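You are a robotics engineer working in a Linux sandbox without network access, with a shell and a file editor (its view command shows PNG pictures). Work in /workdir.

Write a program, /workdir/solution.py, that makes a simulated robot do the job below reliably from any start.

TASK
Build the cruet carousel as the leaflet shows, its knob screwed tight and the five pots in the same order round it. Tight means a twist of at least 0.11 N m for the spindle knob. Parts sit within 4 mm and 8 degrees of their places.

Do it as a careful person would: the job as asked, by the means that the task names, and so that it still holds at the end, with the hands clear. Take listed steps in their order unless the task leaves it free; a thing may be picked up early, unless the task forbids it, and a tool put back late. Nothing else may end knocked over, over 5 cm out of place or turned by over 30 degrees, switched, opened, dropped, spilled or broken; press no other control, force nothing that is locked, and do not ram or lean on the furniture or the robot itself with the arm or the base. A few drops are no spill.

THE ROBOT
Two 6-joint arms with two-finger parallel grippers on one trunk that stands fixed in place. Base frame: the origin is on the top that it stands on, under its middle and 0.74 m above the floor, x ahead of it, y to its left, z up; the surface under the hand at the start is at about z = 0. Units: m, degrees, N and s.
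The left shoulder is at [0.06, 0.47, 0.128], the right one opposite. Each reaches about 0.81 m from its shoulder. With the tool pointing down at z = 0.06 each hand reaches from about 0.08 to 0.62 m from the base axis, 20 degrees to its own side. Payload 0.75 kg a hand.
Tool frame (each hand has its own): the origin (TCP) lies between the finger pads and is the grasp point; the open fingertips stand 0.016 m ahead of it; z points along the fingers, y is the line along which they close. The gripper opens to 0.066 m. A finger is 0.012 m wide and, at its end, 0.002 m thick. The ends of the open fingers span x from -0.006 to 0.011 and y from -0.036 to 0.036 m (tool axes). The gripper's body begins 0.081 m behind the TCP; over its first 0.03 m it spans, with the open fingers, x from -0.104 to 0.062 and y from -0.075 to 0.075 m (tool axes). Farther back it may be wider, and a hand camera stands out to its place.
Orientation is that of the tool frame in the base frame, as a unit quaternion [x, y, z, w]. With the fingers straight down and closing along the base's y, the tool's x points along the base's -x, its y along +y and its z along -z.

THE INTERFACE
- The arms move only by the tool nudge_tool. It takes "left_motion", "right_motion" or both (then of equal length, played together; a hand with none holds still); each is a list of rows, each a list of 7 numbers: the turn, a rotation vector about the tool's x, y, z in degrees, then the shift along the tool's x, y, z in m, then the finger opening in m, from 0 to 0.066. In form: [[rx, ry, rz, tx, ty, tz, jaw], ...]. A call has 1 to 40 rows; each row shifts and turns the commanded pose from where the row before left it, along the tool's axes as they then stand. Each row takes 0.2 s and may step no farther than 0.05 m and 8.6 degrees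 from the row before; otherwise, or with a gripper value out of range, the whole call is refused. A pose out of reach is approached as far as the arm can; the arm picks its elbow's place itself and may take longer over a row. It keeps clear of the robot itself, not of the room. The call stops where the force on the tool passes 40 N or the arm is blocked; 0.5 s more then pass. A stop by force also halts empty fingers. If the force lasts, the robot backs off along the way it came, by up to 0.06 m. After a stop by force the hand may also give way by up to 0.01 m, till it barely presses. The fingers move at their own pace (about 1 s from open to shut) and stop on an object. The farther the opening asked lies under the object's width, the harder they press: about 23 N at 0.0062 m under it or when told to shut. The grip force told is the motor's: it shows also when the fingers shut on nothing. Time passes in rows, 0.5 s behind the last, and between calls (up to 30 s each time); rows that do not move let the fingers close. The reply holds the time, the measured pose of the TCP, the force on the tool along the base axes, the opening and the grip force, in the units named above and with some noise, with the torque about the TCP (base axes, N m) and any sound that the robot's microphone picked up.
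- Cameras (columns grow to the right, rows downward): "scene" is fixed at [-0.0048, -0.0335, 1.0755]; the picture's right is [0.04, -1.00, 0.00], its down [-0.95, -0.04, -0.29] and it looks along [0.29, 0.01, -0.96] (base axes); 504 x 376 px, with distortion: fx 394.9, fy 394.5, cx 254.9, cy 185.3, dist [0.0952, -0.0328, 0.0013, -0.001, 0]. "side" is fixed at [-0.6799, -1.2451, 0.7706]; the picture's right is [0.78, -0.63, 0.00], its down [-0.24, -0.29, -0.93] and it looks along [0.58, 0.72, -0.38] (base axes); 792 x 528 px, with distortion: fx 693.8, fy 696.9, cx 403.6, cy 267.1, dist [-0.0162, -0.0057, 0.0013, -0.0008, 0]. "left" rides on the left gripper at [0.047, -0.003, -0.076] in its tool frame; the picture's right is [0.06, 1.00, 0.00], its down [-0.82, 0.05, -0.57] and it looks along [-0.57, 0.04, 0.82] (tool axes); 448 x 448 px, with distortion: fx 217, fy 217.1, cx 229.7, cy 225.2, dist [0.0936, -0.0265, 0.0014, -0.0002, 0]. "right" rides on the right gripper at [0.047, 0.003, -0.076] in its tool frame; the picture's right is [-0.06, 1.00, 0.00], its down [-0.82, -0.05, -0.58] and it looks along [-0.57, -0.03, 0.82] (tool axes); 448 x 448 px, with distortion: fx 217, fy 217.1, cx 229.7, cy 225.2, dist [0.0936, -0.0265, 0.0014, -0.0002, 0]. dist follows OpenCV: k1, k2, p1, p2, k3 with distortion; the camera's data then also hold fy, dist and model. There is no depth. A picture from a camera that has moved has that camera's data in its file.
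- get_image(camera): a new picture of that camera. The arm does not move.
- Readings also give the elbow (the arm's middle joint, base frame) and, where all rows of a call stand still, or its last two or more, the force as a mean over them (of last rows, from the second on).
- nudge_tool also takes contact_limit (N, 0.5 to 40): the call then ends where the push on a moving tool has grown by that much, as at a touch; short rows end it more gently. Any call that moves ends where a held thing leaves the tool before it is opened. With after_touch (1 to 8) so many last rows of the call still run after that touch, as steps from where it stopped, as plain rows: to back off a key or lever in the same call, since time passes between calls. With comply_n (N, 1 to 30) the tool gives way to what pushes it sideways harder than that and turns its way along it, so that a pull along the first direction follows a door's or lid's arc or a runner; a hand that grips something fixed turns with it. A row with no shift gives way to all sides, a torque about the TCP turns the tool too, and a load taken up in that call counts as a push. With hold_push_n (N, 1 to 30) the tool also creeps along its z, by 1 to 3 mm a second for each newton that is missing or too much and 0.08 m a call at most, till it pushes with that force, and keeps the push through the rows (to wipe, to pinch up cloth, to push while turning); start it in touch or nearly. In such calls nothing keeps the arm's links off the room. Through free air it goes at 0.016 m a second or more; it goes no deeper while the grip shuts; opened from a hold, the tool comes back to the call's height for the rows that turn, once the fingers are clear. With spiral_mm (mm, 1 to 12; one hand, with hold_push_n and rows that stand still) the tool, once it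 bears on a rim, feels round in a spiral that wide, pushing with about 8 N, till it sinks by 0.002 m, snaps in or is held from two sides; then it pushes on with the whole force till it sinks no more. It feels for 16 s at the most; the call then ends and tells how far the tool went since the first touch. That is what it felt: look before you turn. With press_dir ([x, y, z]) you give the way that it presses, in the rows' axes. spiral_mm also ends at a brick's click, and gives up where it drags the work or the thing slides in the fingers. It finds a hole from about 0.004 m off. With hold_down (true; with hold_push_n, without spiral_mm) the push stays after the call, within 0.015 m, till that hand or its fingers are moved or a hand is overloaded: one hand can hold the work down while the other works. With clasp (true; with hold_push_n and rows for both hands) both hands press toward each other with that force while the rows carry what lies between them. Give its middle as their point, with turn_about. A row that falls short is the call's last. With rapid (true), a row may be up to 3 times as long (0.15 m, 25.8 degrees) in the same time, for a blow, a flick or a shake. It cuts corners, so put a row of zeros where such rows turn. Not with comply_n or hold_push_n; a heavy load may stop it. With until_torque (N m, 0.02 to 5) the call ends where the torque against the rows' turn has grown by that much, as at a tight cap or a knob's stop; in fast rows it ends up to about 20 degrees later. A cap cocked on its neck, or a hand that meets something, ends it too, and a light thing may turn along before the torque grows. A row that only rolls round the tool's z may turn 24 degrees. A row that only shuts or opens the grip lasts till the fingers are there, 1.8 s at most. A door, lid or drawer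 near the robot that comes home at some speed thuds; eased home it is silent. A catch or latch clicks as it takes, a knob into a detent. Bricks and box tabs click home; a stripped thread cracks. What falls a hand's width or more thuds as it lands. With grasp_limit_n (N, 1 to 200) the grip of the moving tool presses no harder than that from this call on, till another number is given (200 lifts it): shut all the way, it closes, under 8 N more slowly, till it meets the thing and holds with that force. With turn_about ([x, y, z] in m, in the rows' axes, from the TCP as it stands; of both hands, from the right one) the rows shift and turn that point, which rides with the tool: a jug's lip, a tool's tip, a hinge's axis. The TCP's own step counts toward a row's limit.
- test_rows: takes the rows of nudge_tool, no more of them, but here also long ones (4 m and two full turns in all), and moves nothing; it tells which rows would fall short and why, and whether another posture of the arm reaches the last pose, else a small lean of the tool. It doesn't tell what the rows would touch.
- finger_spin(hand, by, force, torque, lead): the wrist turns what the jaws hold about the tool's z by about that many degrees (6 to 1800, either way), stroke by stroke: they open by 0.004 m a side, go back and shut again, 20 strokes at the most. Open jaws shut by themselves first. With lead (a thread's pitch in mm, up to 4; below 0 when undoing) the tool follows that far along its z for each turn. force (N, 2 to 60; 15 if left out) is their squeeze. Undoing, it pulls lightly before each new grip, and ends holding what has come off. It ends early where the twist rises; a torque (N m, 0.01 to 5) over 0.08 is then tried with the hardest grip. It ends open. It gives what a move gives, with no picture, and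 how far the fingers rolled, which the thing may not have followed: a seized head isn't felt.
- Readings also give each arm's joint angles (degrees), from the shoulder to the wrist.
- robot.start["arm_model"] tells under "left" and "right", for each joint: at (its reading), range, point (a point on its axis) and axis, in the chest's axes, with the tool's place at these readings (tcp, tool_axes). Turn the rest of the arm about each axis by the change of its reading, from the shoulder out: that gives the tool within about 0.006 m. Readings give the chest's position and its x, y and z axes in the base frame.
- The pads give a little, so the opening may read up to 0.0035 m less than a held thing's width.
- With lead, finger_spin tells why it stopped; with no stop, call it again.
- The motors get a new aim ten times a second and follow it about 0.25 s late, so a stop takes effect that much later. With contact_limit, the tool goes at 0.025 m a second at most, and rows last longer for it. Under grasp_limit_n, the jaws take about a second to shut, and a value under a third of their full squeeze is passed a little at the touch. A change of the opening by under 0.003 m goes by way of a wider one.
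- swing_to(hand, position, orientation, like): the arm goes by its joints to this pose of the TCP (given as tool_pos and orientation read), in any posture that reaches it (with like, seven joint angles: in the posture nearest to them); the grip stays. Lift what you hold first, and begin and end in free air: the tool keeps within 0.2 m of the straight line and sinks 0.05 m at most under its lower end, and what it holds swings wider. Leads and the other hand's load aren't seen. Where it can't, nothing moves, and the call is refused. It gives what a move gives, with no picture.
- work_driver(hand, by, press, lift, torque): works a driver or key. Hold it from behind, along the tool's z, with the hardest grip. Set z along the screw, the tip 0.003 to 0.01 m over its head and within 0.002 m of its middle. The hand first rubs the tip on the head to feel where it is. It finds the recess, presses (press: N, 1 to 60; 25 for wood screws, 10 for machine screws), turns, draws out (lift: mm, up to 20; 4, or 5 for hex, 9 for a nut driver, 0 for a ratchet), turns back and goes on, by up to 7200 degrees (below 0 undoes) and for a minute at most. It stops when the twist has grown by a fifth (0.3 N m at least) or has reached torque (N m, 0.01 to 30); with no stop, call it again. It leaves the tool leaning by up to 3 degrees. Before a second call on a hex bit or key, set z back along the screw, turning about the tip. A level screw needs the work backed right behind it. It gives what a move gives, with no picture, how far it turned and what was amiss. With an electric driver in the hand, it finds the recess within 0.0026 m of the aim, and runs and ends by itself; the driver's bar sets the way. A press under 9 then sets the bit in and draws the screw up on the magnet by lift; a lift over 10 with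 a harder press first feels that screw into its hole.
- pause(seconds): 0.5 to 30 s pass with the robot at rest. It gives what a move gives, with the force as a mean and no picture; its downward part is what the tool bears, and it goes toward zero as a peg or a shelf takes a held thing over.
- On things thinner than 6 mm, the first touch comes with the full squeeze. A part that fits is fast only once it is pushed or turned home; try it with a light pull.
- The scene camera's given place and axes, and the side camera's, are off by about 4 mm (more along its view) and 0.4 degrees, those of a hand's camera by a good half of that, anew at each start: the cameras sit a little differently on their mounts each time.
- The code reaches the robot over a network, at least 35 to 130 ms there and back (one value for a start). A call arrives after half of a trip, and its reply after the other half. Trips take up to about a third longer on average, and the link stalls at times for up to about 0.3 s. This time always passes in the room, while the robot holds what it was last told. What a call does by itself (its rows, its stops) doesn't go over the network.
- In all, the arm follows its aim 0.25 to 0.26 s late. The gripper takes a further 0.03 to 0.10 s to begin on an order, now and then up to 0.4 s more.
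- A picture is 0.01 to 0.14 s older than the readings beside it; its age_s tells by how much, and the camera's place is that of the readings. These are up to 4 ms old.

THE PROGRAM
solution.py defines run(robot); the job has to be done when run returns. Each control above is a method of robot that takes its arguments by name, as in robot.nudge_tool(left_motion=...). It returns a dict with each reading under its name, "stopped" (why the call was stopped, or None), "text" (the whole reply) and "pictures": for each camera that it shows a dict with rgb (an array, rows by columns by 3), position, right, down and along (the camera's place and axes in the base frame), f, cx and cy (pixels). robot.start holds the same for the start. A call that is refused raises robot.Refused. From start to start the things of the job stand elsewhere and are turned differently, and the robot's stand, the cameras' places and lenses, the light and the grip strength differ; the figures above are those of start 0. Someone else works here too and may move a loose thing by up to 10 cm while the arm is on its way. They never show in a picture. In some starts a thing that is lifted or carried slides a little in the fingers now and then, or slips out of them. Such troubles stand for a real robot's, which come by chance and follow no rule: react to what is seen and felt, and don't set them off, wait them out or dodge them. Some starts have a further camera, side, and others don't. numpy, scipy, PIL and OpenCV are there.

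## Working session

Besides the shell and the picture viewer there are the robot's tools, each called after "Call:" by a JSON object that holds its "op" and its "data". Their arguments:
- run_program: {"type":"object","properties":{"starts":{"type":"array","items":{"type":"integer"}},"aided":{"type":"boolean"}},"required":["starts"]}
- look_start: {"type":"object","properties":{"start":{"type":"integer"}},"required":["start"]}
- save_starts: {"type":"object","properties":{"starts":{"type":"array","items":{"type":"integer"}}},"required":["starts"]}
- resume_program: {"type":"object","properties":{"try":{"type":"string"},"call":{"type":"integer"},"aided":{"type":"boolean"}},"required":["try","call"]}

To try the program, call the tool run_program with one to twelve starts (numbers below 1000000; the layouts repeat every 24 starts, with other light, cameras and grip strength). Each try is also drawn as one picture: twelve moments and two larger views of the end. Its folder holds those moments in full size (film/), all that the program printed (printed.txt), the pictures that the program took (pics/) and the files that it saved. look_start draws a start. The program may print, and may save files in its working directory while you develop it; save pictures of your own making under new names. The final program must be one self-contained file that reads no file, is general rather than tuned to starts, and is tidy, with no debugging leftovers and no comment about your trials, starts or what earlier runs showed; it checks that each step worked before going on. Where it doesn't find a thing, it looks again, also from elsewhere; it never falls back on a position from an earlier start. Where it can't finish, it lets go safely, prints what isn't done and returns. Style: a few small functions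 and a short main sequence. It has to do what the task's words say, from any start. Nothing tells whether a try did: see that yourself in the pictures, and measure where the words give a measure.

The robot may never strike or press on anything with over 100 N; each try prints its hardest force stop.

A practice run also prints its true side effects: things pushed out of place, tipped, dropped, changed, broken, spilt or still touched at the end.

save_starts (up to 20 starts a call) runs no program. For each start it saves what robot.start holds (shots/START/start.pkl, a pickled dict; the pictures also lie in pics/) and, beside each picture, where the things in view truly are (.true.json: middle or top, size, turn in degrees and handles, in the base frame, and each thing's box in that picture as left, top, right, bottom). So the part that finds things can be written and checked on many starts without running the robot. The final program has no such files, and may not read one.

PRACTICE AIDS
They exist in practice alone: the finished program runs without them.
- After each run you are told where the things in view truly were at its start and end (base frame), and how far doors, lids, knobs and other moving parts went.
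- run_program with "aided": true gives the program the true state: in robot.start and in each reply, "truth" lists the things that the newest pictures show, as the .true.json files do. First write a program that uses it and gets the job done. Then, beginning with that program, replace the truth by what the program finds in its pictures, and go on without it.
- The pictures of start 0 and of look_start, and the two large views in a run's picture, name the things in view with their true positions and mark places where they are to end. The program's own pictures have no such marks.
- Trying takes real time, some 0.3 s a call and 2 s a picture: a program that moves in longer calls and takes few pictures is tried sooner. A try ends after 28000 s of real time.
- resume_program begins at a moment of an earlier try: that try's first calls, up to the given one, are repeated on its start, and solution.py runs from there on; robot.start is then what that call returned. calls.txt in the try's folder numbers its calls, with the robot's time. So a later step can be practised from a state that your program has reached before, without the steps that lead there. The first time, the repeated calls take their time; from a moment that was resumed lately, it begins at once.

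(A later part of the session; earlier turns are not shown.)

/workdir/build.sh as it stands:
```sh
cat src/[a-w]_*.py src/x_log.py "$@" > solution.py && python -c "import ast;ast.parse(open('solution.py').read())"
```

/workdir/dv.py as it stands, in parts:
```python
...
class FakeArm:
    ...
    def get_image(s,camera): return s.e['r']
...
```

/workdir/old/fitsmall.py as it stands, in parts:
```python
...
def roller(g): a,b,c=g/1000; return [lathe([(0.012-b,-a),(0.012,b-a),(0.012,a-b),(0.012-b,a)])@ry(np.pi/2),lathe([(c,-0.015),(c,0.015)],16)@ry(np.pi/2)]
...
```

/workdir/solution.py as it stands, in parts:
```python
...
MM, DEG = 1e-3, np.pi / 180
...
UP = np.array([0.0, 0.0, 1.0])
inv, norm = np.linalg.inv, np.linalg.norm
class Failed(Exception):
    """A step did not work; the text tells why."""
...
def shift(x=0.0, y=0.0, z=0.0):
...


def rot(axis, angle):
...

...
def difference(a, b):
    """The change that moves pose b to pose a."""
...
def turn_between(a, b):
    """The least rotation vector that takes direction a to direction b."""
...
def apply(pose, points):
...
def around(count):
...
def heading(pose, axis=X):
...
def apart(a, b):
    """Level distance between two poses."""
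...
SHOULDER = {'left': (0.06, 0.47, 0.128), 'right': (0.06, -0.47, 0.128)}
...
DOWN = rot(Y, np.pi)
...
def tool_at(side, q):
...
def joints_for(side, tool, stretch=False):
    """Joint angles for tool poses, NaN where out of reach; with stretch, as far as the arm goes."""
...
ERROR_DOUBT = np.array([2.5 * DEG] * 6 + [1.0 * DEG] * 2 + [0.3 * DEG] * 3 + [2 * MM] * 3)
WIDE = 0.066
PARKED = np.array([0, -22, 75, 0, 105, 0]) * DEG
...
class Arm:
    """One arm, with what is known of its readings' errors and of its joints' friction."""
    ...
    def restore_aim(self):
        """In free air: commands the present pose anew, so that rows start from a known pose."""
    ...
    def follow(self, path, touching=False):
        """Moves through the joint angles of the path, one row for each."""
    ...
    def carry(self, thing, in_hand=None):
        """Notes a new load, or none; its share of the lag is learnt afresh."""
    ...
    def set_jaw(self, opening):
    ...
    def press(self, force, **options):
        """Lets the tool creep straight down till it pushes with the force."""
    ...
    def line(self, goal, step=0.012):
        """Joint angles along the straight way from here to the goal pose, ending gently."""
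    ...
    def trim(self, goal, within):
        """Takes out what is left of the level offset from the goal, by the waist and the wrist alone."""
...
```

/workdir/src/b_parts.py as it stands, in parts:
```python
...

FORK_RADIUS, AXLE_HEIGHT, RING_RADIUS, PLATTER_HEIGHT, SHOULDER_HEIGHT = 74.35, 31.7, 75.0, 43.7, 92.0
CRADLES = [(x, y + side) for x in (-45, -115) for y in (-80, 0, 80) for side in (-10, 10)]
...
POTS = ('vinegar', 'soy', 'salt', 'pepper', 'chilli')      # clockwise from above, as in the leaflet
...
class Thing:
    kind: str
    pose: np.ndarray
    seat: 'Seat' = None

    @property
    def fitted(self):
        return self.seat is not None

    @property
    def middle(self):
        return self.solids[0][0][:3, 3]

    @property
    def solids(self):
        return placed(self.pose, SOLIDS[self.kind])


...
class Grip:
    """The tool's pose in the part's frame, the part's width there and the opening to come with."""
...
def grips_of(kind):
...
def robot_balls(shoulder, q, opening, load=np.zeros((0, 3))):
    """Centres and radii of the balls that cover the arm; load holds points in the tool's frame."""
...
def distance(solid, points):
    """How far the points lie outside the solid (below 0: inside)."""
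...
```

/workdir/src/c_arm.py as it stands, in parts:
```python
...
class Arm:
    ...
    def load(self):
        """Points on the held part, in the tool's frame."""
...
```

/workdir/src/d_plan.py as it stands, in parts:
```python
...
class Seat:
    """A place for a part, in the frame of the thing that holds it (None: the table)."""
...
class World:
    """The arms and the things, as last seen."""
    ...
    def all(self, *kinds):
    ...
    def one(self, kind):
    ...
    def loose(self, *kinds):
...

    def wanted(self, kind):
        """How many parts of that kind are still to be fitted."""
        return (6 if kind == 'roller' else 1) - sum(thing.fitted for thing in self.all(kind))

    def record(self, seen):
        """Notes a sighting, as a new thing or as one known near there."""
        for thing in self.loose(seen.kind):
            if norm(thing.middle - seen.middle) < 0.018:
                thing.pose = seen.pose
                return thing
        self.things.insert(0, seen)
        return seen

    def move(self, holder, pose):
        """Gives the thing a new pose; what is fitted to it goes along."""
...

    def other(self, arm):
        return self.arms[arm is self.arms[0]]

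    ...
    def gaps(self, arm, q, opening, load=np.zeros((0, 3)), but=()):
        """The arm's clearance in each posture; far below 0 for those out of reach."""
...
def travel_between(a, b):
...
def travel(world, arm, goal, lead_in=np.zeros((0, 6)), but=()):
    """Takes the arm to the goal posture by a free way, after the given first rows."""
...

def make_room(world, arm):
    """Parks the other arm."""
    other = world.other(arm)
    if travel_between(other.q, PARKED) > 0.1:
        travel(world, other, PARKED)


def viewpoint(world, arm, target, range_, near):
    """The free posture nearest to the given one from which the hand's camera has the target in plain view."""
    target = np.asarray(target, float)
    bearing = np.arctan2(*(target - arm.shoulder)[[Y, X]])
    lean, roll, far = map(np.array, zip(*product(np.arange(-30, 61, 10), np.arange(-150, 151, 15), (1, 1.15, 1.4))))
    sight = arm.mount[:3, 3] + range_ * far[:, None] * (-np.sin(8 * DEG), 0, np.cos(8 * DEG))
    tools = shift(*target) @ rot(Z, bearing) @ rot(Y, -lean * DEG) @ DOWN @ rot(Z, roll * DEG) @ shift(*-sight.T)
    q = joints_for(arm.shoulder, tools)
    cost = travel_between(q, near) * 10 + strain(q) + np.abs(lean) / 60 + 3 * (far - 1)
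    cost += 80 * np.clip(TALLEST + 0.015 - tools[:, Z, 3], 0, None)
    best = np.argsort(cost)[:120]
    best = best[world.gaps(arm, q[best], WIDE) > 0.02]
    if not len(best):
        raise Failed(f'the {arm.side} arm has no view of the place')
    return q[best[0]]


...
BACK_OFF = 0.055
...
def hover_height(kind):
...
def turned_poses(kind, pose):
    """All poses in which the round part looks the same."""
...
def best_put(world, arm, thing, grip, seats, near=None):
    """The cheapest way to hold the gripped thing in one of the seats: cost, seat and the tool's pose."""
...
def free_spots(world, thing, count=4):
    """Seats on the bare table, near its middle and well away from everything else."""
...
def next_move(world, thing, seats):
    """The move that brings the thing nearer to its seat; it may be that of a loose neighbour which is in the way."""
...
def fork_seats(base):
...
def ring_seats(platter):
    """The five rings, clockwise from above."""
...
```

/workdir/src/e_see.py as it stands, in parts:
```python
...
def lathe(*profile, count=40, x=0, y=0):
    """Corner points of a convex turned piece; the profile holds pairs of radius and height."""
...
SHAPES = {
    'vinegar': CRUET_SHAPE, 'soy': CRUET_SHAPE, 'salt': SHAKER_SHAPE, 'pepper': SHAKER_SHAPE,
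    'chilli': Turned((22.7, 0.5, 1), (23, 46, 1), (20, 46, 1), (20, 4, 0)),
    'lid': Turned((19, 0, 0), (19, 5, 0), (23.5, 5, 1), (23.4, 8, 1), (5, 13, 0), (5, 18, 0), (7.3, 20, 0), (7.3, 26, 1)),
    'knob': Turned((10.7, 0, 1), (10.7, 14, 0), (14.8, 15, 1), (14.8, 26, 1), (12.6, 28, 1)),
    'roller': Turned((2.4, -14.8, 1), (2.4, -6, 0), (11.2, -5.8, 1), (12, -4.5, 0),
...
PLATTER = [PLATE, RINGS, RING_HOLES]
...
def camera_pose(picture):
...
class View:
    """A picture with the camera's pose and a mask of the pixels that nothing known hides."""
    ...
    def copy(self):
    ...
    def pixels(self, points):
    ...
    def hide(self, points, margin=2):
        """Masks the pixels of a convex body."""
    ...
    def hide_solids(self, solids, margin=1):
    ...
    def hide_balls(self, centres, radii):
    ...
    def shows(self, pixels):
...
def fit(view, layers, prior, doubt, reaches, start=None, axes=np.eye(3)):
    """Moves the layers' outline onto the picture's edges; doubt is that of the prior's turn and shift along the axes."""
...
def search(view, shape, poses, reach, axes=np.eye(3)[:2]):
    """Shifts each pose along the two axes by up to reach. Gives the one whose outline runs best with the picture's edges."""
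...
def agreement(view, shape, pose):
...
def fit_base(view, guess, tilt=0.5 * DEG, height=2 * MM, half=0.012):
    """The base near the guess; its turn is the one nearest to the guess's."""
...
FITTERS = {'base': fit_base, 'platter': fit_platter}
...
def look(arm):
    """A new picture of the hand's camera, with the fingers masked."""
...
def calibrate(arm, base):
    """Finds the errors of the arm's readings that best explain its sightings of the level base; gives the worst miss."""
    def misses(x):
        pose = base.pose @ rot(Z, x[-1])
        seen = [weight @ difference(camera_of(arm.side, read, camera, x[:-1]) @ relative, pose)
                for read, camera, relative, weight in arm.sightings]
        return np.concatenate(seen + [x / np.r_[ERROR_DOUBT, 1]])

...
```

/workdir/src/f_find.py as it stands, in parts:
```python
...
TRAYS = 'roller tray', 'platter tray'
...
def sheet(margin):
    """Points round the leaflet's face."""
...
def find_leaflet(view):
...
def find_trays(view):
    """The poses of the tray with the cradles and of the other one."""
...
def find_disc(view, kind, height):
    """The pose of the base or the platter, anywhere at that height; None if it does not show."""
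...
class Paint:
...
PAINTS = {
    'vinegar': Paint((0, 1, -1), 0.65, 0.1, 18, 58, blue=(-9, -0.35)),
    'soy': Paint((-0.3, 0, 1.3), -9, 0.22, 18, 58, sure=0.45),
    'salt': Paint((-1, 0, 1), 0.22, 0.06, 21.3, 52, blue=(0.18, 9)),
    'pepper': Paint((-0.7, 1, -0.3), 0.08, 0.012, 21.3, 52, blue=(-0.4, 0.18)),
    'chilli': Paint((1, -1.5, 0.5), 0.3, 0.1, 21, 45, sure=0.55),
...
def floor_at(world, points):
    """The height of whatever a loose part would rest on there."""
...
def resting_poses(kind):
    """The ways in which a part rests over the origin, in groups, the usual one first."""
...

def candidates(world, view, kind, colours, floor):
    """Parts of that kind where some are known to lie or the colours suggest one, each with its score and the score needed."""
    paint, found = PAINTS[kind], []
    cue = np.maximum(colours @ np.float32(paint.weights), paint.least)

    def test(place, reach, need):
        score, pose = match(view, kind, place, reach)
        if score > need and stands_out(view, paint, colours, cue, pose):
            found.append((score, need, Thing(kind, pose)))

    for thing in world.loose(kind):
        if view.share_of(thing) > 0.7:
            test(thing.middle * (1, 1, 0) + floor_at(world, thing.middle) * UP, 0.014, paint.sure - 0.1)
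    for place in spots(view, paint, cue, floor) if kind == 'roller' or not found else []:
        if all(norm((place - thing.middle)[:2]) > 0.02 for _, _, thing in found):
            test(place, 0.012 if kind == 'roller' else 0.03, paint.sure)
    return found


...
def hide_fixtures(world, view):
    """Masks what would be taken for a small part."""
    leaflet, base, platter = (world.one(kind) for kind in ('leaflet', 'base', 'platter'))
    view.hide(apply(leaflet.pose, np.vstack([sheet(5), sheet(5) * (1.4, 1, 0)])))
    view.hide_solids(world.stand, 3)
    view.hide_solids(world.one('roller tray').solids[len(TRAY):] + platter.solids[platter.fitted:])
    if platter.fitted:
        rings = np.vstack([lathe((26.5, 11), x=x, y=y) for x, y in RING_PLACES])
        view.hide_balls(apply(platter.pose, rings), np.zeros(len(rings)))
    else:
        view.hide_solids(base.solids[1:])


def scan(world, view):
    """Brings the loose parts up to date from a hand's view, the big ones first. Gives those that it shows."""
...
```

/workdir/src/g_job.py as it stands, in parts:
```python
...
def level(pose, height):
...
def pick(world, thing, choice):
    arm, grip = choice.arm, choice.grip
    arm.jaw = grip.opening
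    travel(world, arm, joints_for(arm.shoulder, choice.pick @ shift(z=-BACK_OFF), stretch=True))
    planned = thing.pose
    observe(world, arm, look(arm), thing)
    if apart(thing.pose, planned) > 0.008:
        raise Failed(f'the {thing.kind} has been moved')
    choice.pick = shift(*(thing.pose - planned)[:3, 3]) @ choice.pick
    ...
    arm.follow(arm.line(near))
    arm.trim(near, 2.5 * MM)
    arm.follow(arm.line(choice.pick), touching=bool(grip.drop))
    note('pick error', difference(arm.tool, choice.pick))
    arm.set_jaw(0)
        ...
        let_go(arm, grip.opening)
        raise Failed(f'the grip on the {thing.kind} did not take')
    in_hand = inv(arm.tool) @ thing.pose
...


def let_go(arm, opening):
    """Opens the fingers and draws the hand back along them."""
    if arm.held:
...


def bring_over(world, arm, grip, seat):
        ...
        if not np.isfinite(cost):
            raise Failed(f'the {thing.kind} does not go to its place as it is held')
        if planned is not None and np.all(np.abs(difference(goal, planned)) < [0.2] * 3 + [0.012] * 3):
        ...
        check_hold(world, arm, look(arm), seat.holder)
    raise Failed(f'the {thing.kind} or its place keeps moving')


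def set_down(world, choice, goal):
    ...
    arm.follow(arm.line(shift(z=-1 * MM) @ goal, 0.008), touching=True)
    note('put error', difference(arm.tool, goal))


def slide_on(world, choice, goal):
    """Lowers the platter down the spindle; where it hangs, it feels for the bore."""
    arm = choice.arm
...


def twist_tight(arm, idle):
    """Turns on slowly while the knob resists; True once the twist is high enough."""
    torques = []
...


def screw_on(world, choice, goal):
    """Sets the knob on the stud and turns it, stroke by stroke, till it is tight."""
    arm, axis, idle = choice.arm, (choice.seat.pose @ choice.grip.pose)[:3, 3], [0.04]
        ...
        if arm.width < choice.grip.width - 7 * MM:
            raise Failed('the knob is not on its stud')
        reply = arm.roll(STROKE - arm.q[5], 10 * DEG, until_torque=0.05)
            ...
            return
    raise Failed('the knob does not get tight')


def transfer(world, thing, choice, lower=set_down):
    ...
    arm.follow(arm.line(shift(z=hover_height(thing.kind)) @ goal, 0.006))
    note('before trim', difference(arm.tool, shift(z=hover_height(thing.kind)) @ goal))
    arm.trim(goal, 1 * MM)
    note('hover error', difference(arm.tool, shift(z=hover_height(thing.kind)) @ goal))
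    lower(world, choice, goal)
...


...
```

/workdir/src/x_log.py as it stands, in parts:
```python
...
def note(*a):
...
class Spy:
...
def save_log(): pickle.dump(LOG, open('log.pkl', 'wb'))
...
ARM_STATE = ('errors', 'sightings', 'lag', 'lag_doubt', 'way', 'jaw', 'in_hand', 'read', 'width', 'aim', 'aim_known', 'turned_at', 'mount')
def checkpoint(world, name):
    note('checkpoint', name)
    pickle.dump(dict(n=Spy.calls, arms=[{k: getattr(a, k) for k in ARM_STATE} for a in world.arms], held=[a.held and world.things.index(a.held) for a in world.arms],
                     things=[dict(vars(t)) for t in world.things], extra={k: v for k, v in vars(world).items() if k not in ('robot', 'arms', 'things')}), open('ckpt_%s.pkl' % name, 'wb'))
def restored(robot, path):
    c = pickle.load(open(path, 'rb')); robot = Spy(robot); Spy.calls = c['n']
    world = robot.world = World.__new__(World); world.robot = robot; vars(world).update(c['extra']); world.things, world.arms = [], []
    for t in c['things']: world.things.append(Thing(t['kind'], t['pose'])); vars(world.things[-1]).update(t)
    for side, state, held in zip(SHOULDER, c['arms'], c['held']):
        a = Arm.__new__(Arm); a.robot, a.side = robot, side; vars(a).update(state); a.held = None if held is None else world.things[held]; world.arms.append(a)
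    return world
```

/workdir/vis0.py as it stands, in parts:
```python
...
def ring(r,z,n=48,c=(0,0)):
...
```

View /workdir/v/c.png

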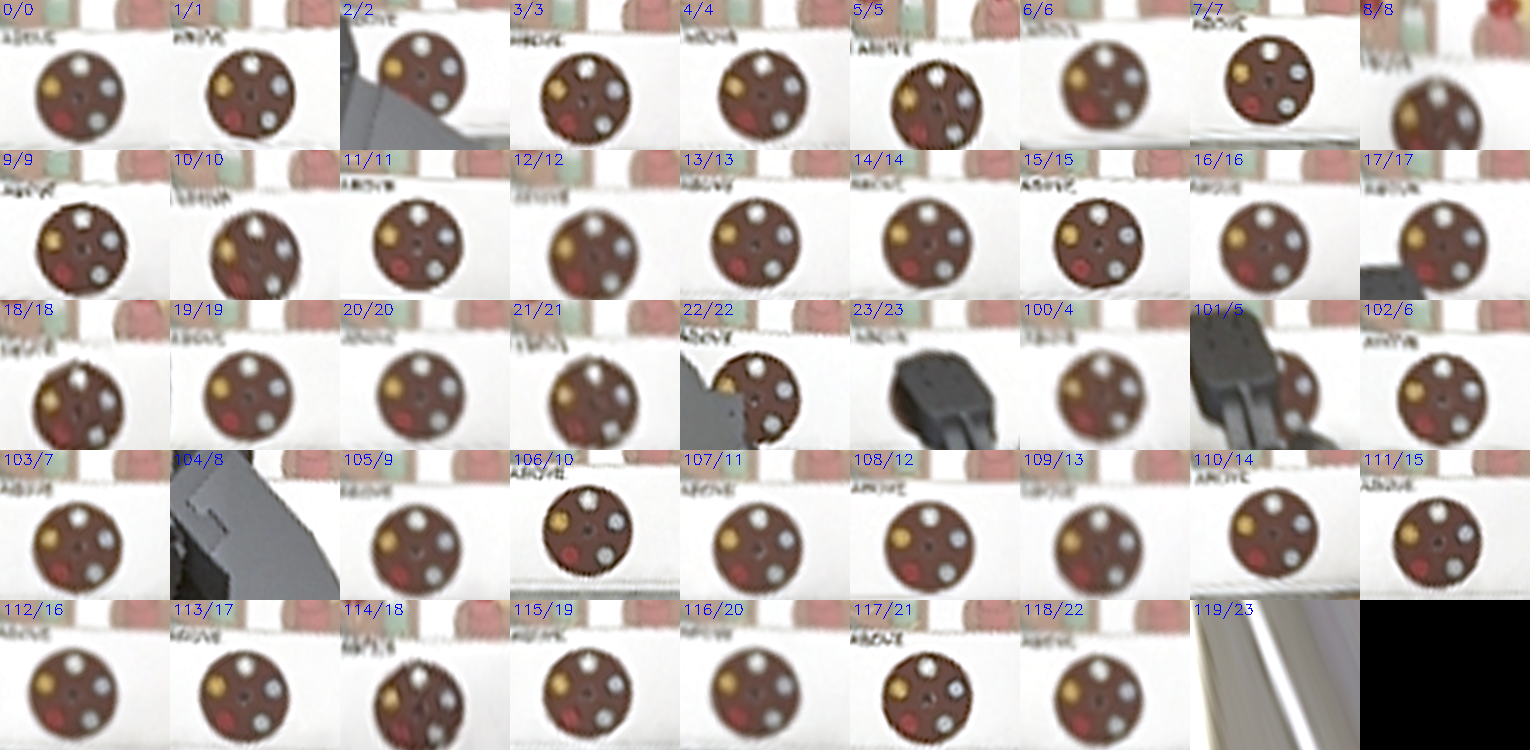

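```bash
cd /workdir && cat > src/g_look.py <<'E'


# ---------------------------------------------------------------- looking

class Lost(Failed):
    """The base or the platter is not where it was."""

    def __init__(self, thing):
        super().__init__(f'the {thing.kind} is not where it was')
        self.thing = thing


def scene_view(world):
    """Parks the arms and takes the scene camera's picture."""
    for arm in world.arms:
        park(world, arm)
    picture = world.robot.get_image(camera='scene')['pictures']['scene']
    view = View(picture, camera_pose(picture))
    view.hide_solids(world.stand)
    for arm in world.arms:
        centres, radii = robot_balls(arm.shoulder, arm.q, WIDE)
        view.hide_balls(centres, radii + 0.012)
    return view


def look_at(world, arm, place, range_, near=None):
    park(world, world.other(arm))
    arm.jaw = WIDE
    travel(world, arm, viewpoint(world, arm, place, range_, arm.q if near is None else near))
    return look(arm)


def find_holder(world, kind, height):
    """The pose of the base or the platter, by the scene camera or else by a hand's camera from high up."""
    for arm in [None, None] + world.arms:
        view = look_at(world, arm, (0.3, arm.shoulder[Y] / 5, 0), 0.42) if arm else scene_view(world)
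        view.hide(apply(world.one('leaflet').pose, sheet(3)))
        pose = find_disc(view, kind, height)
        if pose is not None:
            return pose
    raise Failed(f'the {kind} was not found')


def survey(world):
    """Draws the hands in and finds the big things."""
    for arm in world.arms:
        travel(world, arm, np.r_[arm.q[0], PARKED[1:]])
    view = scene_view(world)
    world.things = [Thing('leaflet', find_leaflet(view))]
    view.hide(apply(world.one('leaflet').pose, sheet(3)))
    world.things += [Thing(kind, find_holder(world, kind, height)) for kind, height in (('base', 0), ('platter', 5 * MM))]
    view.hide_solids(world.one('platter').solids)
    world.things += map(Thing, TRAYS, find_trays(view))
    note('survey', [(t.kind, t.pose[:2, 3] / MM, round(heading(t.pose) / DEG)) for t in world.things])


def sight_base(world, arm, near, range_):
    """Looks at the base from near the given posture and refines the arm's errors; False if the view does not fit."""
    base = world.one('base')
    view = look_at(world, arm, base.pose[:3, 3] + 0.02 * UP, range_, near)
    rough = len(arm.sightings) < 2
    found = fit_base(view, base.pose, (4 if rough else 2) * DEG, (10 if rough else 5) * MM, 0.06 if rough else 0.02)
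    note('sight', arm.side, found.support, found.count, difference(found.pose, base.pose))
    if not found.good:
        return False
    spread = inv(found.information + np.eye(6)) + np.diag([0.15 * DEG] * 3 + [0.5 * MM] * 3) ** 2
    arm.sightings.append((arm.read, camera_pose(view.picture), inv(view.pose) @ found.pose, np.linalg.cholesky(inv(spread)).T))
    worst = calibrate(arm, base)
    note('cal', worst, arm.errors[:11] / DEG, arm.errors[11:] / MM)
    return worst < 4


def learn_errors(world, arm):
    """Views of the base from several sides tell what the arm's readings are off by, if it stands still meanwhile."""
    base, way = world.one('base'), np.sign(arm.shoulder[Y])
    views = (60, 0, 0.28), (85, 100 * way, 0.22), (45, 20 * way, 0.2), (85, -100 * way, 0.22)
    for _ in range(4):
        arm.sightings, arm.errors, place = [], 0 * arm.errors, base.pose
        x, y, _ = place[:3, 3] - arm.shoulder
        good = sum(sight_base(world, arm, np.array([np.arctan2(y, x) / DEG, 25, 55, 0, wrist, roll]) * DEG, range_)
                   for wrist, roll, range_ in views)
        base.pose = find_holder(world, 'base', 0)
        if good >= 3 and apart(base.pose, place) < 4 * MM:
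            return
    raise Failed(f"the {arm.side} hand's camera does not find the base")


def refit(world, view, holder):
    """Fits the base or the platter near where it was; if that works, it is moved there with all that is fitted to it."""
    view = view.copy()
    view.hide_solids([solid for thing in world.all(*POTS, 'knob') for solid in thing.solids if thing.fitted], 3)
    found = FITTERS[holder.kind](view, holder.pose, 1 * DEG, 3 * MM, 0.016)
    note('refit', holder.kind, found.support, found.count, difference(found.pose, holder.pose))
    if found.good:
        world.slide(holder, level(found.pose, holder.pose[Z, 3]))
    return found


def track(world, view, holder):
    if not refit(world, view, holder).good:
        raise Lost(holder)


def refind(world, holder):
    """Finds the base or the platter after it was lost; what is fitted to it tells how it is turned."""
    pose = find_holder(world, holder.kind, holder.pose[Z, 3])
    if apart(pose, holder.pose) > 0.012:
        world.slide(holder, shift(*(pose - holder.pose)[:2, 3]) @ holder.pose)
    view = look_at(world, world.nearest_arm(holder.middle), holder.middle, 0.28)
    track(world, view, holder)
    parts = [thing for thing in world.all(*POTS, 'roller') if thing.fitted and thing.seat.holder is holder]
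    turns = holder.pose @ rot(Z, around(6 if holder.kind == 'base' else 5))
    scores = [sum(search(view, SHAPES[part.kind], pose @ part.seat.local[None], 3 * MM)[0] for part in parts) for pose in turns]
    world.move(holder, turns[np.argmax(scores)])


def confirm(world, view, thing):
    """Brings the thing and all round it up to date from a close view."""
    for holder in world.holders:
        rim = view.pixels(apply(holder.pose, lathe((100, 10))))
        if holder is thing:
            track(world, view, holder)
        elif view.shows(rim).mean() > 0.6 and norm(holder.middle - view.pose[:3, 3]) < 0.3:
            if refit(world, view, holder).support < 0.3:
                raise Lost(holder)
    if thing not in scan(world, view) + world.holders:
        world.things = [other for other in world.things if other is not thing]
        raise Failed(f'the {thing.kind} is not where it was')


def unseen_places(world):
    """A grid of the places where a small part may lie."""
    places = np.array(list(product(np.arange(-0.04, 0.7, 0.04), np.arange(-0.48, 0.58, 0.04), [0.0])))
    places[:, :2] += world.chance.uniform(0, 0.03, 2)
    places[:, Z] = floor_at(world, places)
    solids = world.stand + [solid for thing in world.all('leaflet', 'platter') for solid in thing.solids]
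    return places[np.min([distance(solid, places) for solid in solids], 0) > 0.025]


def sweep(world, kinds, range_):
    """Looks over the table, onward from where the hand is, till no part of these kinds is missing."""
    places, arm = unseen_places(world), max(world.arms, key=lambda arm: travel_between(arm.q, PARKED))
    last = arm.tool[:3, 3]
    while len(places) and world.missing(kinds):
        crowd = np.sum(norm(places - places[:, None], axis=2) < 0.13, 1)
        last = places[np.argmax(crowd - 30 * norm(places - last, axis=1) - 25 * (places[:, Y] * arm.shoulder[Y] < 0))]
        places, arm = places[norm(places - last, axis=1) > 0.05], world.nearest_arm(last)
        try:
            view = look_at(world, arm, last, range_)
        except Failed:
            continue
        seen = scan(world, view)
        covered = view.shows(view.pixels(places[:, None] + lathe((18, 0), (18, 50), count=5))).all(1)
        places = places[~covered | (norm(places - view.pose[:3, 3], axis=1) > 0.42)]
        note('sweep', arm.side, last, len(places), [t.kind for t in seen], 'missing', world.missing(kinds))


def search_for(world, kind):
    """Looks for parts of that kind: closely at those that may have been taken for another kind, then everywhere."""
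    for thing in world.loose(*PAINTS):
        if world.missing([kind]) and len(world.loose(thing.kind)) > world.wanted(thing.kind):
            scan(world, look_at(world, world.nearest_arm(thing.middle), thing.middle, 0.19))
    for range_ in (0.32, 0.25):
        if not world.loose(kind):
            sweep(world, [kind], range_)
    if not world.loose(kind):
        raise Failed(f'no loose {kind} was found')


def fit_held(view, arm):
    """The pose of the held part, which may have slid or swung between the fingers."""
    tool, pose, axes = arm.tool, arm.tool @ arm.in_hand, arm.tool[:3, :3]
    if arm.held.kind == 'platter':
        found = fit(view, PLATTER, pose, [4 * DEG] * 3 + [3 * MM] * 3, (12, 8, 6, 4, 3, 2, 2))
        note('held platter', found.support, found.count, difference(found.pose, pose))
        return found.pose if found.good else pose
    shape, best = SHAPES[arm.held.kind], (0.25, pose)
    for swing in (0, 6, -6, 12, -12, 20, -20):
        prior = tool @ rot(Y, swing * DEG) @ arm.in_hand
        _, start = search(view, shape, prior[None], 0.01, axes.T[[X, Z]])
        found = fit(view, [shape], prior, np.r_[[1.5 * DEG] * 3, 3 * MM, 1 * MM, 4 * MM], (4, 3, 2, 1.5), start, axes).pose
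        best = max(best, (agreement(view, shape, found) - 0.012 * abs(swing), found), key=lambda pair: pair[0])
    note('held', arm.held.kind, best[0], difference(inv(tool) @ best[1], arm.in_hand))
    return best[1]


def fit_seated(view, thing):
    """The score and the pose of a part that lies in or near its seat."""
    shape, seat = SHAPES[thing.kind], thing.seat.pose
    starts = shift(*seat[:3, 3]) @ rot(Z, np.array([0, -15, 15, -30, 30]) * DEG) @ shift(*-seat[:3, 3]) @ seat
    _, start = search(view, shape, starts if thing.kind == 'roller' else seat[None], 0.01)
    pose = fit(view, [shape], seat, [3 * DEG, 3 * DEG, 10 * DEG, 6 * MM, 6 * MM, 1 * MM], (4, 2, 1.5), start).pose
    return agreement(view, shape, pose), pose


def check_hold(world, arm, holder):
    """Looks at the held part and at the thing that is to take it."""
    view = look(arm)
    arm.in_hand = inv(arm.tool) @ fit_held(view, arm)
    if holder and arm.held.kind != 'platter':
        view.hide(apply(arm.tool, arm.load), 5)
        track(world, view, world.holders[0])
        if holder.kind == 'chilli':
            score, pose = fit_seated(view, holder)
            note('chilli', score, difference(pose, holder.pose))
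            if score > 0.3:
                holder.pose = shift(*(pose @ shift(z=0.046))[:2, 3], holder.pose[Z, 3])


def check_seats(world, arm, things, within):
    """Looks at fitted parts; one that does not sit in its place counts as loose again."""
    view = look_at(world, arm, np.mean([thing.seat.pose[:3, 3] for thing in things], 0) + 0.01 * UP,
                   0.2 if len(things) == 1 and things[0].kind != 'platter' else 0.27)
    track(world, view, world.holders[0])
    for thing in things:
        if thing.kind == 'platter':
            continue
        (score, pose), seat = fit_seated(view, thing), thing.seat.pose
        tilt = norm(turn_between(pose[:3, Z], seat[:3, Z]))
        note('seated', thing.kind, score, difference(pose, seat), tilt / DEG)
        thing.pose = pose
        if score < PAINTS[thing.kind].sure - 0.12 or apart(pose, seat) > within or tilt > (12 if thing.kind == 'roller' else 6) * DEG:
            thing.seat = None
    for thing in things:
        if not thing.fitted:
            raise Failed(f'the {thing.kind} does not sit in its place')
E
cat > src/h_job.py <<'E'


# ---------------------------------------------------------------- handling

NEAR = 0.025
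THREAD = 5 * MM         # the knob's way down the thread
STROKE = 145 * DEG      # the wrist turns so far to either side
TIGHT = 0.16            # N m; well over the 0.11 asked for, since the reading is rough


def pick(world, choice):
    arm, grip, thing = choice.arm, choice.grip, choice.thing
    arm.jaw = grip.opening
    travel(world, arm, joints_for(arm.shoulder, choice.pick @ shift(z=-BACK_OFF), stretch=True))
    confirm(world, look(arm), thing)
    picks = turned_poses(thing.kind, thing.pose) @ grip.pose
    changes = difference(picks, choice.pick)
    best = np.argmin(norm(changes[:, :3], axis=1))
    note('pick change', changes[best])
    if norm(changes[best, :3]) > 15 * DEG or norm(changes[best, 3:]) > 0.009:
        raise Failed(f'the {thing.kind} has been moved')
    near = tool_at(arm.shoulder, joints_for(arm.shoulder, picks[best] @ shift(z=-NEAR), stretch=True))
    arm.follow(arm.line(near))
    arm.trim(near, 2.5 * MM)
    arm.follow(arm.line(picks[best]), touching=bool(grip.drop))
    note('pick error', difference(arm.tool, picks[best]))
    arm.set_jaw(0)
    note('width', arm.width)
    if not -4 * MM < arm.width - grip.width < 2.5 * MM:
        let_go(arm, grip.opening)
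        thing.sightings = 0
        raise Failed(f'the grip on the {thing.kind} did not take')
    in_hand = inv(arm.tool) @ picks[best] @ inv(grip.pose)
    arm.carry(thing, shift(y=-in_hand[Y, 3]) @ in_hand)


def let_go(arm, opening):
    """Opens the fingers and draws the hand back along them."""
    if arm.held:
        arm.held.pose = arm.tool @ arm.in_hand
    arm.set_jaw(opening)
    arm.carry(None)
    arm.follow(arm.line(arm.tool @ shift(z=-BACK_OFF), 0.02))


def lookout(world, arm, goal):
    """A posture above the goal; if there is room, to one side, so that the held part does not hide its seat."""
    aside = np.array([0] if arm.held.kind == 'platter' else [0.035, 0.018, 0])
    poses = shift(*-np.outer(goal[:2, X], aside), hover_height(arm.held.kind) + 0.016) @ goal
    q = joints_for(arm.shoulder, poses, stretch=True)
    room = world.gaps(arm, q, arm.width, arm.load) - norm(tool_at(arm.shoulder, q) - poses, axis=(1, 2))
    return q[np.argmax(np.minimum(room, 0.008) + aside / 100)]


def bring_over(world, arm, seats, drop=0.0):
    """Lifts the held part, brings it over one of the seats and looks at both. Gives the tool's pose for the seat."""
    thing, goal = arm.held, None
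    lift = arm.line(shift(z=0.03) @ arm.tool)
    for _ in range(4):
        planned = goal
        cost, seat, goal = best_put(world, arm, thing, Grip(inv(arm.in_hand), arm.width + 2 * MM, WIDE, 0, drop), seats, planned)
        if not np.isfinite(cost):
            raise Failed(f'the {thing.kind} does not go to its place as it is held')
        if planned is not None and np.all(np.abs(difference(goal, planned)) < [0.2] * 3 + [0.012] * 3):
            hover = shift(z=hover_height(thing.kind)) @ goal
            arm.follow(arm.line(hover, 0.008))
            note('before trim', difference(arm.tool, hover))
            arm.trim(goal, 1 * MM)
            note('hover error', difference(arm.tool, hover))
            return goal
        travel(world, arm, lookout(world, arm, goal), lift)
        lift, seats = lift[:0], [seat]
        check_hold(world, arm, seat.holder)
    raise Failed(f'the {thing.kind} or its place keeps moving')


def set_down(world, arm, goal):
    arm.follow(arm.line(shift(z=-1 * MM) @ goal, 0.008), touching=True)
    note('put error', difference(arm.tool, goal))


def slide_on(world, arm, goal):
    """Lowers the platter down the spindle; where it hangs, it feels for the bore."""
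    arm.follow(arm.line(shift(z=0.044) @ goal, 0.005), touching=True)
    note('touch', difference(arm.tool, goal))
    arm.press(5, spiral_mm=3)
    note('end', difference(arm.tool, goal))
    if (arm.tool - goal)[Z, 3] > 0.012:
        raise Lost(world.one('base'))


def twist_tight(arm, idle):
    """Turns on slowly while the knob resists; True once the twist is high enough."""
    torques = []
    while arm.q[5] < STROKE + 15 * DEG:
        torques.append(arm.roll(2.5 * DEG, 3 * DEG)[arm.side + '_torque'][Z] - idle)
        if len(torques) > 4 and not 0.03 < np.mean(torques[-4:]) < TIGHT:
            break
    note('twist', idle, np.array(torques))
    return len(torques) > 4 and np.mean(torques[-4:]) >= TIGHT


def screw_on(world, arm, goal):
    """Sets the knob on the stud and turns it, stroke by stroke, till it is tight."""
    axis, idle = (goal @ arm.in_hand @ grips_of('knob')[0].pose)[:3, 3], [0.04]
    arm.follow(arm.line(shift(z=THREAD - 3 * MM) @ goal, 0.005), touching=True)
    note('touch', difference(arm.tool, goal))
    if (arm.tool - goal)[Z, 3] > THREAD + 1.5 * MM:
        arm.press(5, spiral_mm=3)
        note('spiral', difference(arm.tool, goal))
    for _ in range(12):
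        arm.set_jaw(0.046)
        if not arm.aim_known:
            arm.restore_aim()
            for height in (12 * MM, 2 * MM):
                arm.follow(arm.line(shift(*axis + height * UP) @ rot(Z, heading(arm.tool) + np.pi) @ DOWN), touching=True)
        arm.roll(-STROKE - arm.q[5], 23 * DEG)
        arm.set_jaw(0)
        if arm.width < 0.023:
            raise Failed('the knob is not on its stud')
        reply = arm.roll(STROKE - arm.q[5], 10 * DEG, until_torque=0.05)
        note('stroke', arm.q[5] / DEG, reply[arm.side + '_torque'][Z], arm.width, (arm.tool[:3, 3] - axis) / MM)
        if not reply['stopped']:
            idle.append(reply[arm.side + '_torque'][Z])
        elif twist_tight(arm, np.median(idle)):
            return
    raise Failed('the knob does not get tight')


def release(arm):
    let_go(arm, min(arm.width + 0.013, WIDE))


def free_hand(world, arm):
    """After trouble: sets aside what the hand still holds, or notes that it has fallen."""
    thing = arm.held
    if thing:
        arm.set_jaw(0)
    if thing and arm.width < 5 * MM:
        place = (arm.tool @ arm.in_hand)[:3, 3] * (1, 1, 0)
        arm.carry(None)
        thing.pose = shift(*place + floor_at(world, place) * UP) @ resting_poses(thing.kind)[0][0]
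    elif thing:
        seats = [Seat(None, thing.pose)] if thing.kind == 'platter' else free_spots(world, thing)
        set_down(world, arm, bring_over(world, arm, seats, 2 * MM))
        release(arm)


# ---------------------------------------------------------------- the job

LOWER = {'platter': slide_on, 'knob': screw_on}
SETBACKS = 20           # so much trouble in all ends the work


def seats_for(world, kind):
    """The free seats for a part; the farther from the arm that brings the rollers, the sooner a fork is taken."""
    base, platter, shoulder = world.one('base'), world.one('platter'), shift(*SHOULDER['left'])
    if kind == 'roller':
        seats = [seat for seat in fork_seats(base)
                 if not any(other.fitted and apart(other.pose, seat.pose) < 0.02 for other in world.all('roller'))]
        farthest = max(apart(seat.pose, shoulder) for seat in seats)
        return [replace(seat, cost=40 * (farthest - apart(seat.pose, shoulder))) for seat in seats]
    if kind in POTS:
        return [Seat(platter, rot(Z, -around(5)[POTS.index(kind)]) @ first_ring(world).local)]
    holder, height = {'platter': (base, PLATTER_HEIGHT), 'knob': (platter, SHOULDER_HEIGHT - PLATTER_HEIGHT),
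                      'lid': (world.fitted('chilli'), LID_HEIGHT)}[kind]
    return [Seat(holder, shift(z=height * MM))]


def first_ring(world):
    """The vinegar's ring. The cruets come first, so they get the rings farthest from the arm that brings the pots."""
    rings = ring_seats(world.one('platter'))
    for k, kind in enumerate(POTS):
        if world.fitted(kind):
            return Seat(None, rot(Z, around(5)[k]) @ world.fitted(kind).seat.local)
    reach = np.array([apart(ring.pose, shift(*SHOULDER['left'])) for ring in rings])
    return rings[np.argmax(reach + np.roll(reach, -1))]


def advance(world, kind):
    """Makes one move toward fitting a part of that kind: to its seat, to a better place, or of what is in its way."""
    if not world.loose(kind):
        search_for(world, kind)
    thing = min(world.loose(kind), key=lambda thing: (-min(thing.sightings, 2), thing.pose[Y, 3]))
    rough = next_move(world, thing, seats_for(world, kind))
    if kind == 'platter':
        check_seats(world, rough.arm, [roller for roller in world.all('roller') if roller.fitted], 5 * MM)
    near = joints_for(rough.arm.shoulder, rough.pick)
    confirm(world, look_at(world, rough.arm, rough.thing.middle, 0.26 if kind == 'platter' else 0.19, near), rough.thing)
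    seats = seats_for(world, kind)
    choice = next_move(world, thing, seats)
    note('choice', choice.thing.kind, choice.arm.side, choice.cost, choice.grip.drop, np.arccos(-choice.pick[Z, Z]) / DEG, choice.seat in seats)
    if (choice.arm, choice.thing) == (rough.arm, rough.thing):
        pick(world, choice)
        lower = LOWER.get(kind, set_down) if choice.seat in seats else set_down
        lower(world, choice.arm, bring_over(world, choice.arm, [choice.seat], choice.grip.drop))
        release(choice.arm)
        if choice.seat in seats:
            thing.seat, thing.pose = choice.seat, choice.seat.pose
            check_seats(world, choice.arm, [thing], 3.5 * MM)
            if not world.wanted(kind):
                world.things = [other for other in world.things if other not in world.loose(kind)]


STEPS = 'roller', 'platter', 'knob', 'vinegar', 'soy', 'pepper', 'salt', 'chilli', 'lid'


def assemble(world):
    """Works on the first step that is not done, till a last look shows that all are."""
    setbacks, lost = 0, None
    for _ in range(80):
        to_do = [kind for kind in STEPS if world.wanted(kind)]
        checkpoint(world, '%d_%s' % (Spy.calls, (to_do + ['end'])[0]))
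        try:
            if lost:
                holder, lost = lost, None
                refind(world, holder)
            if not to_do:
                return check_seats(world, world.arms[0], [world.fitted(kind) for kind in STEPS[2:] if kind != 'chilli'], 5 * MM)
            advance(world, to_do[0])
        except Failed as trouble:
            note('TROUBLE', trouble)
            setbacks, lost = setbacks + 1, getattr(trouble, 'thing', None)
            if setbacks > SETBACKS:
                raise
            for arm in world.arms:
                free_hand(world, arm)
    raise Failed('the work does not get on')


def stand_clear(world):
    """Lowers and lets go what is still held, and parks the hands."""
    for arm in world.arms:
        if arm.held:
            arm.press(3)
            release(arm)
        park(world, arm)
E
rm src/g_job.py
python - <<'E'
p='src/d_plan.py'; s=open(p).read()
s=s.replace('''    def wanted(self, kind):''','''    def fitted(self, kind):
        return next((thing for thing in self.all(kind) if thing.fitted), None)

    @property
    def holders(self):
        """The base and the loose platter, or the platter alone once it covers the base."""
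        return [self.fitted('platter')] if self.fitted('platter') else [self.one('base'), self.one('platter')]

    def wanted(self, kind):''')
s=s.replace('''    def record(self, seen):''','''    def missing(self, kinds):
        return [kind for kind in kinds if len(self.loose(kind)) < self.wanted(kind)]

    def record(self, seen):''')
s=s.replace("                thing.pose = seen.pose\n","                thing.pose, thing.sightings = seen.pose, thing.sightings + 1\n")
s=s.replace('''    def other(self, arm):''','''    def slide(self, holder, pose):
        """As move, but what the thing is fitted to is shifted along."""
        if holder.fitted:
            self.move(holder.seat.holder, shift(*(pose - holder.pose)[:2, 3]) @ holder.seat.holder.pose)
        self.move(holder, pose)

    def nearest_arm(self, place):
        return min(self.arms, key=lambda arm: norm(arm.shoulder - place))

    def other(self, arm):''')
a=s.index("def make_room"); b=s.index("def viewpoint")
s=s[:a]+'''def park(world, arm):
    if travel_between(arm.q, PARKED) > 0.1:
        travel(world, arm, PARKED)


'''+s[b:]
open(p,'w').write(s)
p='src/b_parts.py'; s=open(p).read()
s=s.replace("    seat: 'Seat' = None\n","    seat: 'Seat' = None\n    sightings: int = 1\n")
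s=s.replace("FORK_RADIUS, AXLE_HEIGHT, RING_RADIUS, PLATTER_HEIGHT, SHOULDER_HEIGHT = 74.35, 31.7, 75.0, 43.7, 92.0","FORK_RADIUS, AXLE_HEIGHT, RING_RADIUS, PLATTER_HEIGHT, SHOULDER_HEIGHT, LID_HEIGHT = 74.35, 31.7, 75.0, 43.7, 92.0, 39.0")
open(p,'w').write(s)
p='src/e_see.py'; s=open(p).read()
s=s.replace("x / np.r_[ERROR_DOUBT, 1]","x / np.r_[ERROR_DOUBT, 1.5 * DEG]")
open(p,'w').write(s)
p='src/f_find.py'; s=open(p).read()
s=s.replace("""        view.hide_solids(base.solids[1:])
""","""        view.hide_solids([solid for solid in base.solids[1:]
                          if all(apart(solid[0], roller.pose) > 0.015 for roller in world.loose('roller'))])
""")
s=s.replace("""            test(thing.middle * (1, 1, 0) + floor_at(world, thing.middle) * UP, 0.014, paint.sure - 0.1)""",
"""            height = max(floor_at(world, thing.middle), (thing.middle[Z] - 12 * MM) * (kind == 'roller' and on_fork(world, thing)))
            test(np.r_[thing.middle[:2], height], 0.014, paint.sure - 0.1)""")
s=s.replace("def candidates(","""def on_fork(world, roller):
    return min(apart(seat.pose, roller.pose) for seat in fork_seats(world.one('base'))) < 0.012


def candidates(""")
open(p,'w').write(s)

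p='src/x_log.py'; s=open(p).read()
a=s.index("def checkpoint(")
s=s[:a]+'''def checkpoint(world, name):
    note('checkpoint', name, 'cpu %.0f' % time.process_time())
    index = lambda t: None if t is None else world.things.index(t)
    pickle.dump(dict(n=Spy.calls, arms=[{k: getattr(a, k) for k in ARM_STATE} for a in world.arms], held=[index(a.held) for a in world.arms],
                     things=[(t.kind, t.pose, t.sightings, t.seat and (index(t.seat.holder), t.seat.local)) for t in world.things], chance=world.chance), open('ckpt_%s.pkl' % name, 'wb'))
    if Spy.calls - Spy.saved > 150: save_log(); Spy.saved = Spy.calls
Spy.saved = 0
def restored(robot, path):
    c = pickle.load(open(path, 'rb')); robot = robot and Spy(robot); Spy.calls = c['n']
    world = World.__new__(World); world.robot = robot; world.chance = c['chance']; world.arms = []
    if robot: robot.world = world
    world.things = [Thing(k, p, None, n) for k, p, n, _ in c['things']]
    for t, (_, _, _, s) in zip(world.things, c['things']): t.seat = s and Seat(world.things[s[0]], s[1])
    for side, state, held in zip(SHOULDER, c['arms'], c['held']):
        a = Arm.__new__(Arm); a.robot, a.side = robot, side; vars(a).update(state); a.held = None if held is None else world.things[held]; world.arms.append(a)
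    return world
'''
open(p,'w').write(s)
E
cat > m5.py <<'E'
RESUME = None
def run(robot):
    try:
        if RESUME: world = restored(robot, RESUME)
        else:
            robot = Spy(robot); world = robot.world = World(robot)
            survey(world)
            for arm in world.arms[::-1]: learn_errors(world, arm)
            sweep(world, PAINTS, 0.32)
        try: assemble(world)
        except Failed as e: print('FAILED', e); traceback.print_exc()
        stand_clear(world)
    except Exception: traceback.print_exc()
    save_log()
E
sh build.sh m5.py && python -m pyflakes solution.py 2>/dev/null | head
```

```text
(no output)
```

Call:
{"op": "run_program", "data": {"starts": [24,25], "aided": true}}

```text
start 24: the program ran to its end; ended at 53 s after 27 calls; force stops 0; side effects: none; picture: runs/019_start24/film.png
truly, at the start (base frame, m): cruet stand base middle [0.29, -0.037, 0.051], turned -93.0 degrees; roller middle [0.093, 0.25, 0.012], turned -102.0 degrees; roller middle [0.448, 0.191, 0.017], turned 45.0 degrees; roller middle [0.44, 0.326, 0.017], turned -90.0 degrees; roller middle [0.391, 0.155, 0.017], turned -55.0 degrees; roller middle [0.544, 0.195, 0.012], turned 6.0 degrees; roller middle [0.45, 0.011, 0.012], turned 167.0 degrees; cruet platter middle [0.361, -0.325, 0.028], turned -90.0 degrees; soy cruet middle [0.556, 0.274, 0.043], turned 97.0 degrees; vinegar cruet middle [0.36, 0.269, 0.048], turned 161.0 degrees; salt shaker middle [0.06, 0.155, 0.032], turned -53.0 degrees; pepper shaker middle [0.386, 0.448, 0.032], turned -172.0 degrees; chilli pot middle [0.062, 0.33, 0.023], turned -141.0 degrees; chilli pot lid middle [0.086, -0.194, 0.014], turned 171.0 degrees; spindle knob middle [0.084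, -0.061, 0.014], turned -60.0 degrees; platter tray middle [0.321, -0.325, 0.006], turned -90.0 degrees
truly, at the end (base frame, m): cruet stand base middle [0.29, -0.037, 0.051], turned -93.0 degrees; roller middle [0.093, 0.25, 0.012], turned -102.0 degrees; roller middle [0.448, 0.191, 0.017], turned 45.0 degrees; roller middle [0.44, 0.326, 0.017], turned -90.0 degrees; roller middle [0.391, 0.155, 0.017], turned -55.0 degrees; roller middle [0.544, 0.195, 0.012], turned 6.0 degrees; roller middle [0.45, 0.011, 0.012], turned 167.0 degrees; cruet platter middle [0.361, -0.325, 0.028], turned -90.0 degrees; soy cruet middle [0.556, 0.274, 0.043], turned 97.0 degrees; vinegar cruet middle [0.36, 0.269, 0.048], turned 161.0 degrees; salt shaker middle [0.06, 0.155, 0.032], turned -53.0 degrees; pepper shaker middle [0.386, 0.448, 0.032], turned -172.0 degrees; chilli pot middle [0.062, 0.33, 0.023], turned -141.0 degrees; chilli pot lid middle [0.086, -0.194, 0.014], turned 171.0 degrees; spindle knob middle [0.084, -0.061, 0.014], turned -60.0 degrees; roller tray middle [0.321, 0.245, 0.013], turned -90.0 degrees
Traceback (most recent call last):
  File "solution.py", line 1934, in run
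    for arm in world.arms[::-1]: learn_errors(world, arm)
                                 ~~~~~~~~~~~~^^^^^^^^^^^^
  File "solution.py", line 1491, in learn_errors
    base.pose = find_holder(world, 'base', 0)
                ~~~~~~~~~~~^^^^^^^^^^^^^^^^^^
  File "solution.py", line 1445, in find_holder
    view = look_at(world, arm, (0.3, arm.shoulder[Y] / 5, 0), 0.42) if arm else scene_view(world)
                                                                                ~~~~~~~~~~^^^^^^^
  File "solution.py", line 1425, in scene_view
    park(world, arm)
    ~~~~^^^^^^^^^^^^
  File "solution.py", line 672, in park
    travel(world, arm, PARKED)
    ~~~~~~^^^^^^^^^^^^^^^^^^^^
  File "solution.py", line 667, in travel
    arm.follow(np.vstack([lead_in] + [paced(arm.shoulder, leg, stride) for leg in legs]))
    ~~~~~~~~~~^^^^^^^^^^^^^^^^^^^^^^^^^^^^^^^^^^^^^^^^^^^^^^^^^^^^^^^^^^^^^^^^^^^^^^^^^^^
  File "solution.py", line 414, in follow
    raise Failed(f"the {self.side} arm was stopped: {reply['stopped'] or 'out of reach'}")
<run_path>.Failed: the left arm was stopped: stopped in row 11 (left hand): the arm was blocked (upper arm on something outside); the commanded pose is now the measured one

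start 25: the program ran to its end; ended at 874 s after 285 calls; force stops 3, the hardest at 40 N; side effects: none; picture: runs/019_start25/film.png
truly, at the start (base frame, m): cruet stand base middle [0.304, -0.045, 0.051], turned -94.0 degrees; roller middle [0.31, 0.267, 0.017], turned -105.0 degrees; roller middle [0.444, 0.041, 0.012], turned 160.0 degrees; roller middle [0.378, 0.36, 0.017], turned 100.0 degrees; roller middle [0.153, 0.073, 0.012], turned 102.0 degrees; roller middle [0.246, 0.169, 0.017], turned -122.0 degrees; roller middle [0.099, 0.16, 0.012], turned -133.0 degrees; cruet platter middle [0.352, -0.359, 0.028], turned -88.0 degrees; soy cruet middle [0.347, 0.199, 0.048], turned -174.0 degrees; vinegar cruet middle [0.599, 0.262, 0.043], turned 69.0 degrees; salt shaker middle [0.526, 0.205, 0.032], turned -93.0 degrees; pepper shaker middle [0.231, 0.465, 0.032], turned -96.0 degrees; chilli pot middle [0.369, 0.291, 0.028], turned -16.0 degrees; chilli pot lid middle [0.185, -0.355, 0.019], turned 116.0 degrees; spindle knob middle [0.104, 0.01, 0.014], turned -49.0 degrees; roller tray middle [0.321, 0.245, 0.013], turned -90.0 degrees
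truly, at the end (base frame, m): cruet stand base middle [0.304, -0.045, 0.051], turned -94.0 degrees; roller middle [0.37, -0.013, 0.032], turned 26.0 degrees; roller middle [0.238, -0.077, 0.032], turned -153.0 degrees; roller middle [0.243, -0.003, 0.032], turned -34.0 degrees; roller middle [0.365, -0.085, 0.032], turned -34.0 degrees; roller middle [0.118, -0.113, 0.012], turned -9.0 degrees; roller middle [0.309, 0.029, 0.032], turned 86.0 degrees; cruet platter middle [0.352, -0.359, 0.028], turned -88.0 degrees; soy cruet middle [0.347, 0.199, 0.048], turned -174.0 degrees; vinegar cruet middle [0.599, 0.262, 0.043], turned 69.0 degrees; salt shaker middle [0.526, 0.205, 0.032], turned -93.0 degrees; pepper shaker middle [0.231, 0.465, 0.032], turned -96.0 degrees; chilli pot middle [0.369, 0.291, 0.028], turned -16.0 degrees; chilli pot lid middle [0.185, -0.355, 0.019], turned 116.0 degrees; spindle knob middle [0.104, 0.01, 0.014], turned -49.0 degrees; platter tray middle [0.312, -0.361, 0.006], turned -88.0 degrees
FAILED the roller has been moved
Traceback (most recent call last):
  File "solution.py", line 1936, in run
    try: assemble(world)
         ~~~~~~~~^^^^^^^
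  File "solution.py", line 1855, in assemble
    advance(world, to_do[0])
    ~~~~~~~^^^^^^^^^^^^^^^^^
  File "solution.py", line 1829, in advance
    pick(world, choice)
    ~~~~^^^^^^^^^^^^^^^
  File "solution.py", line 1656, in pick
    raise Failed(f'the {thing.kind} has been moved')
<run_path>.Failed: the roller has been moved
```

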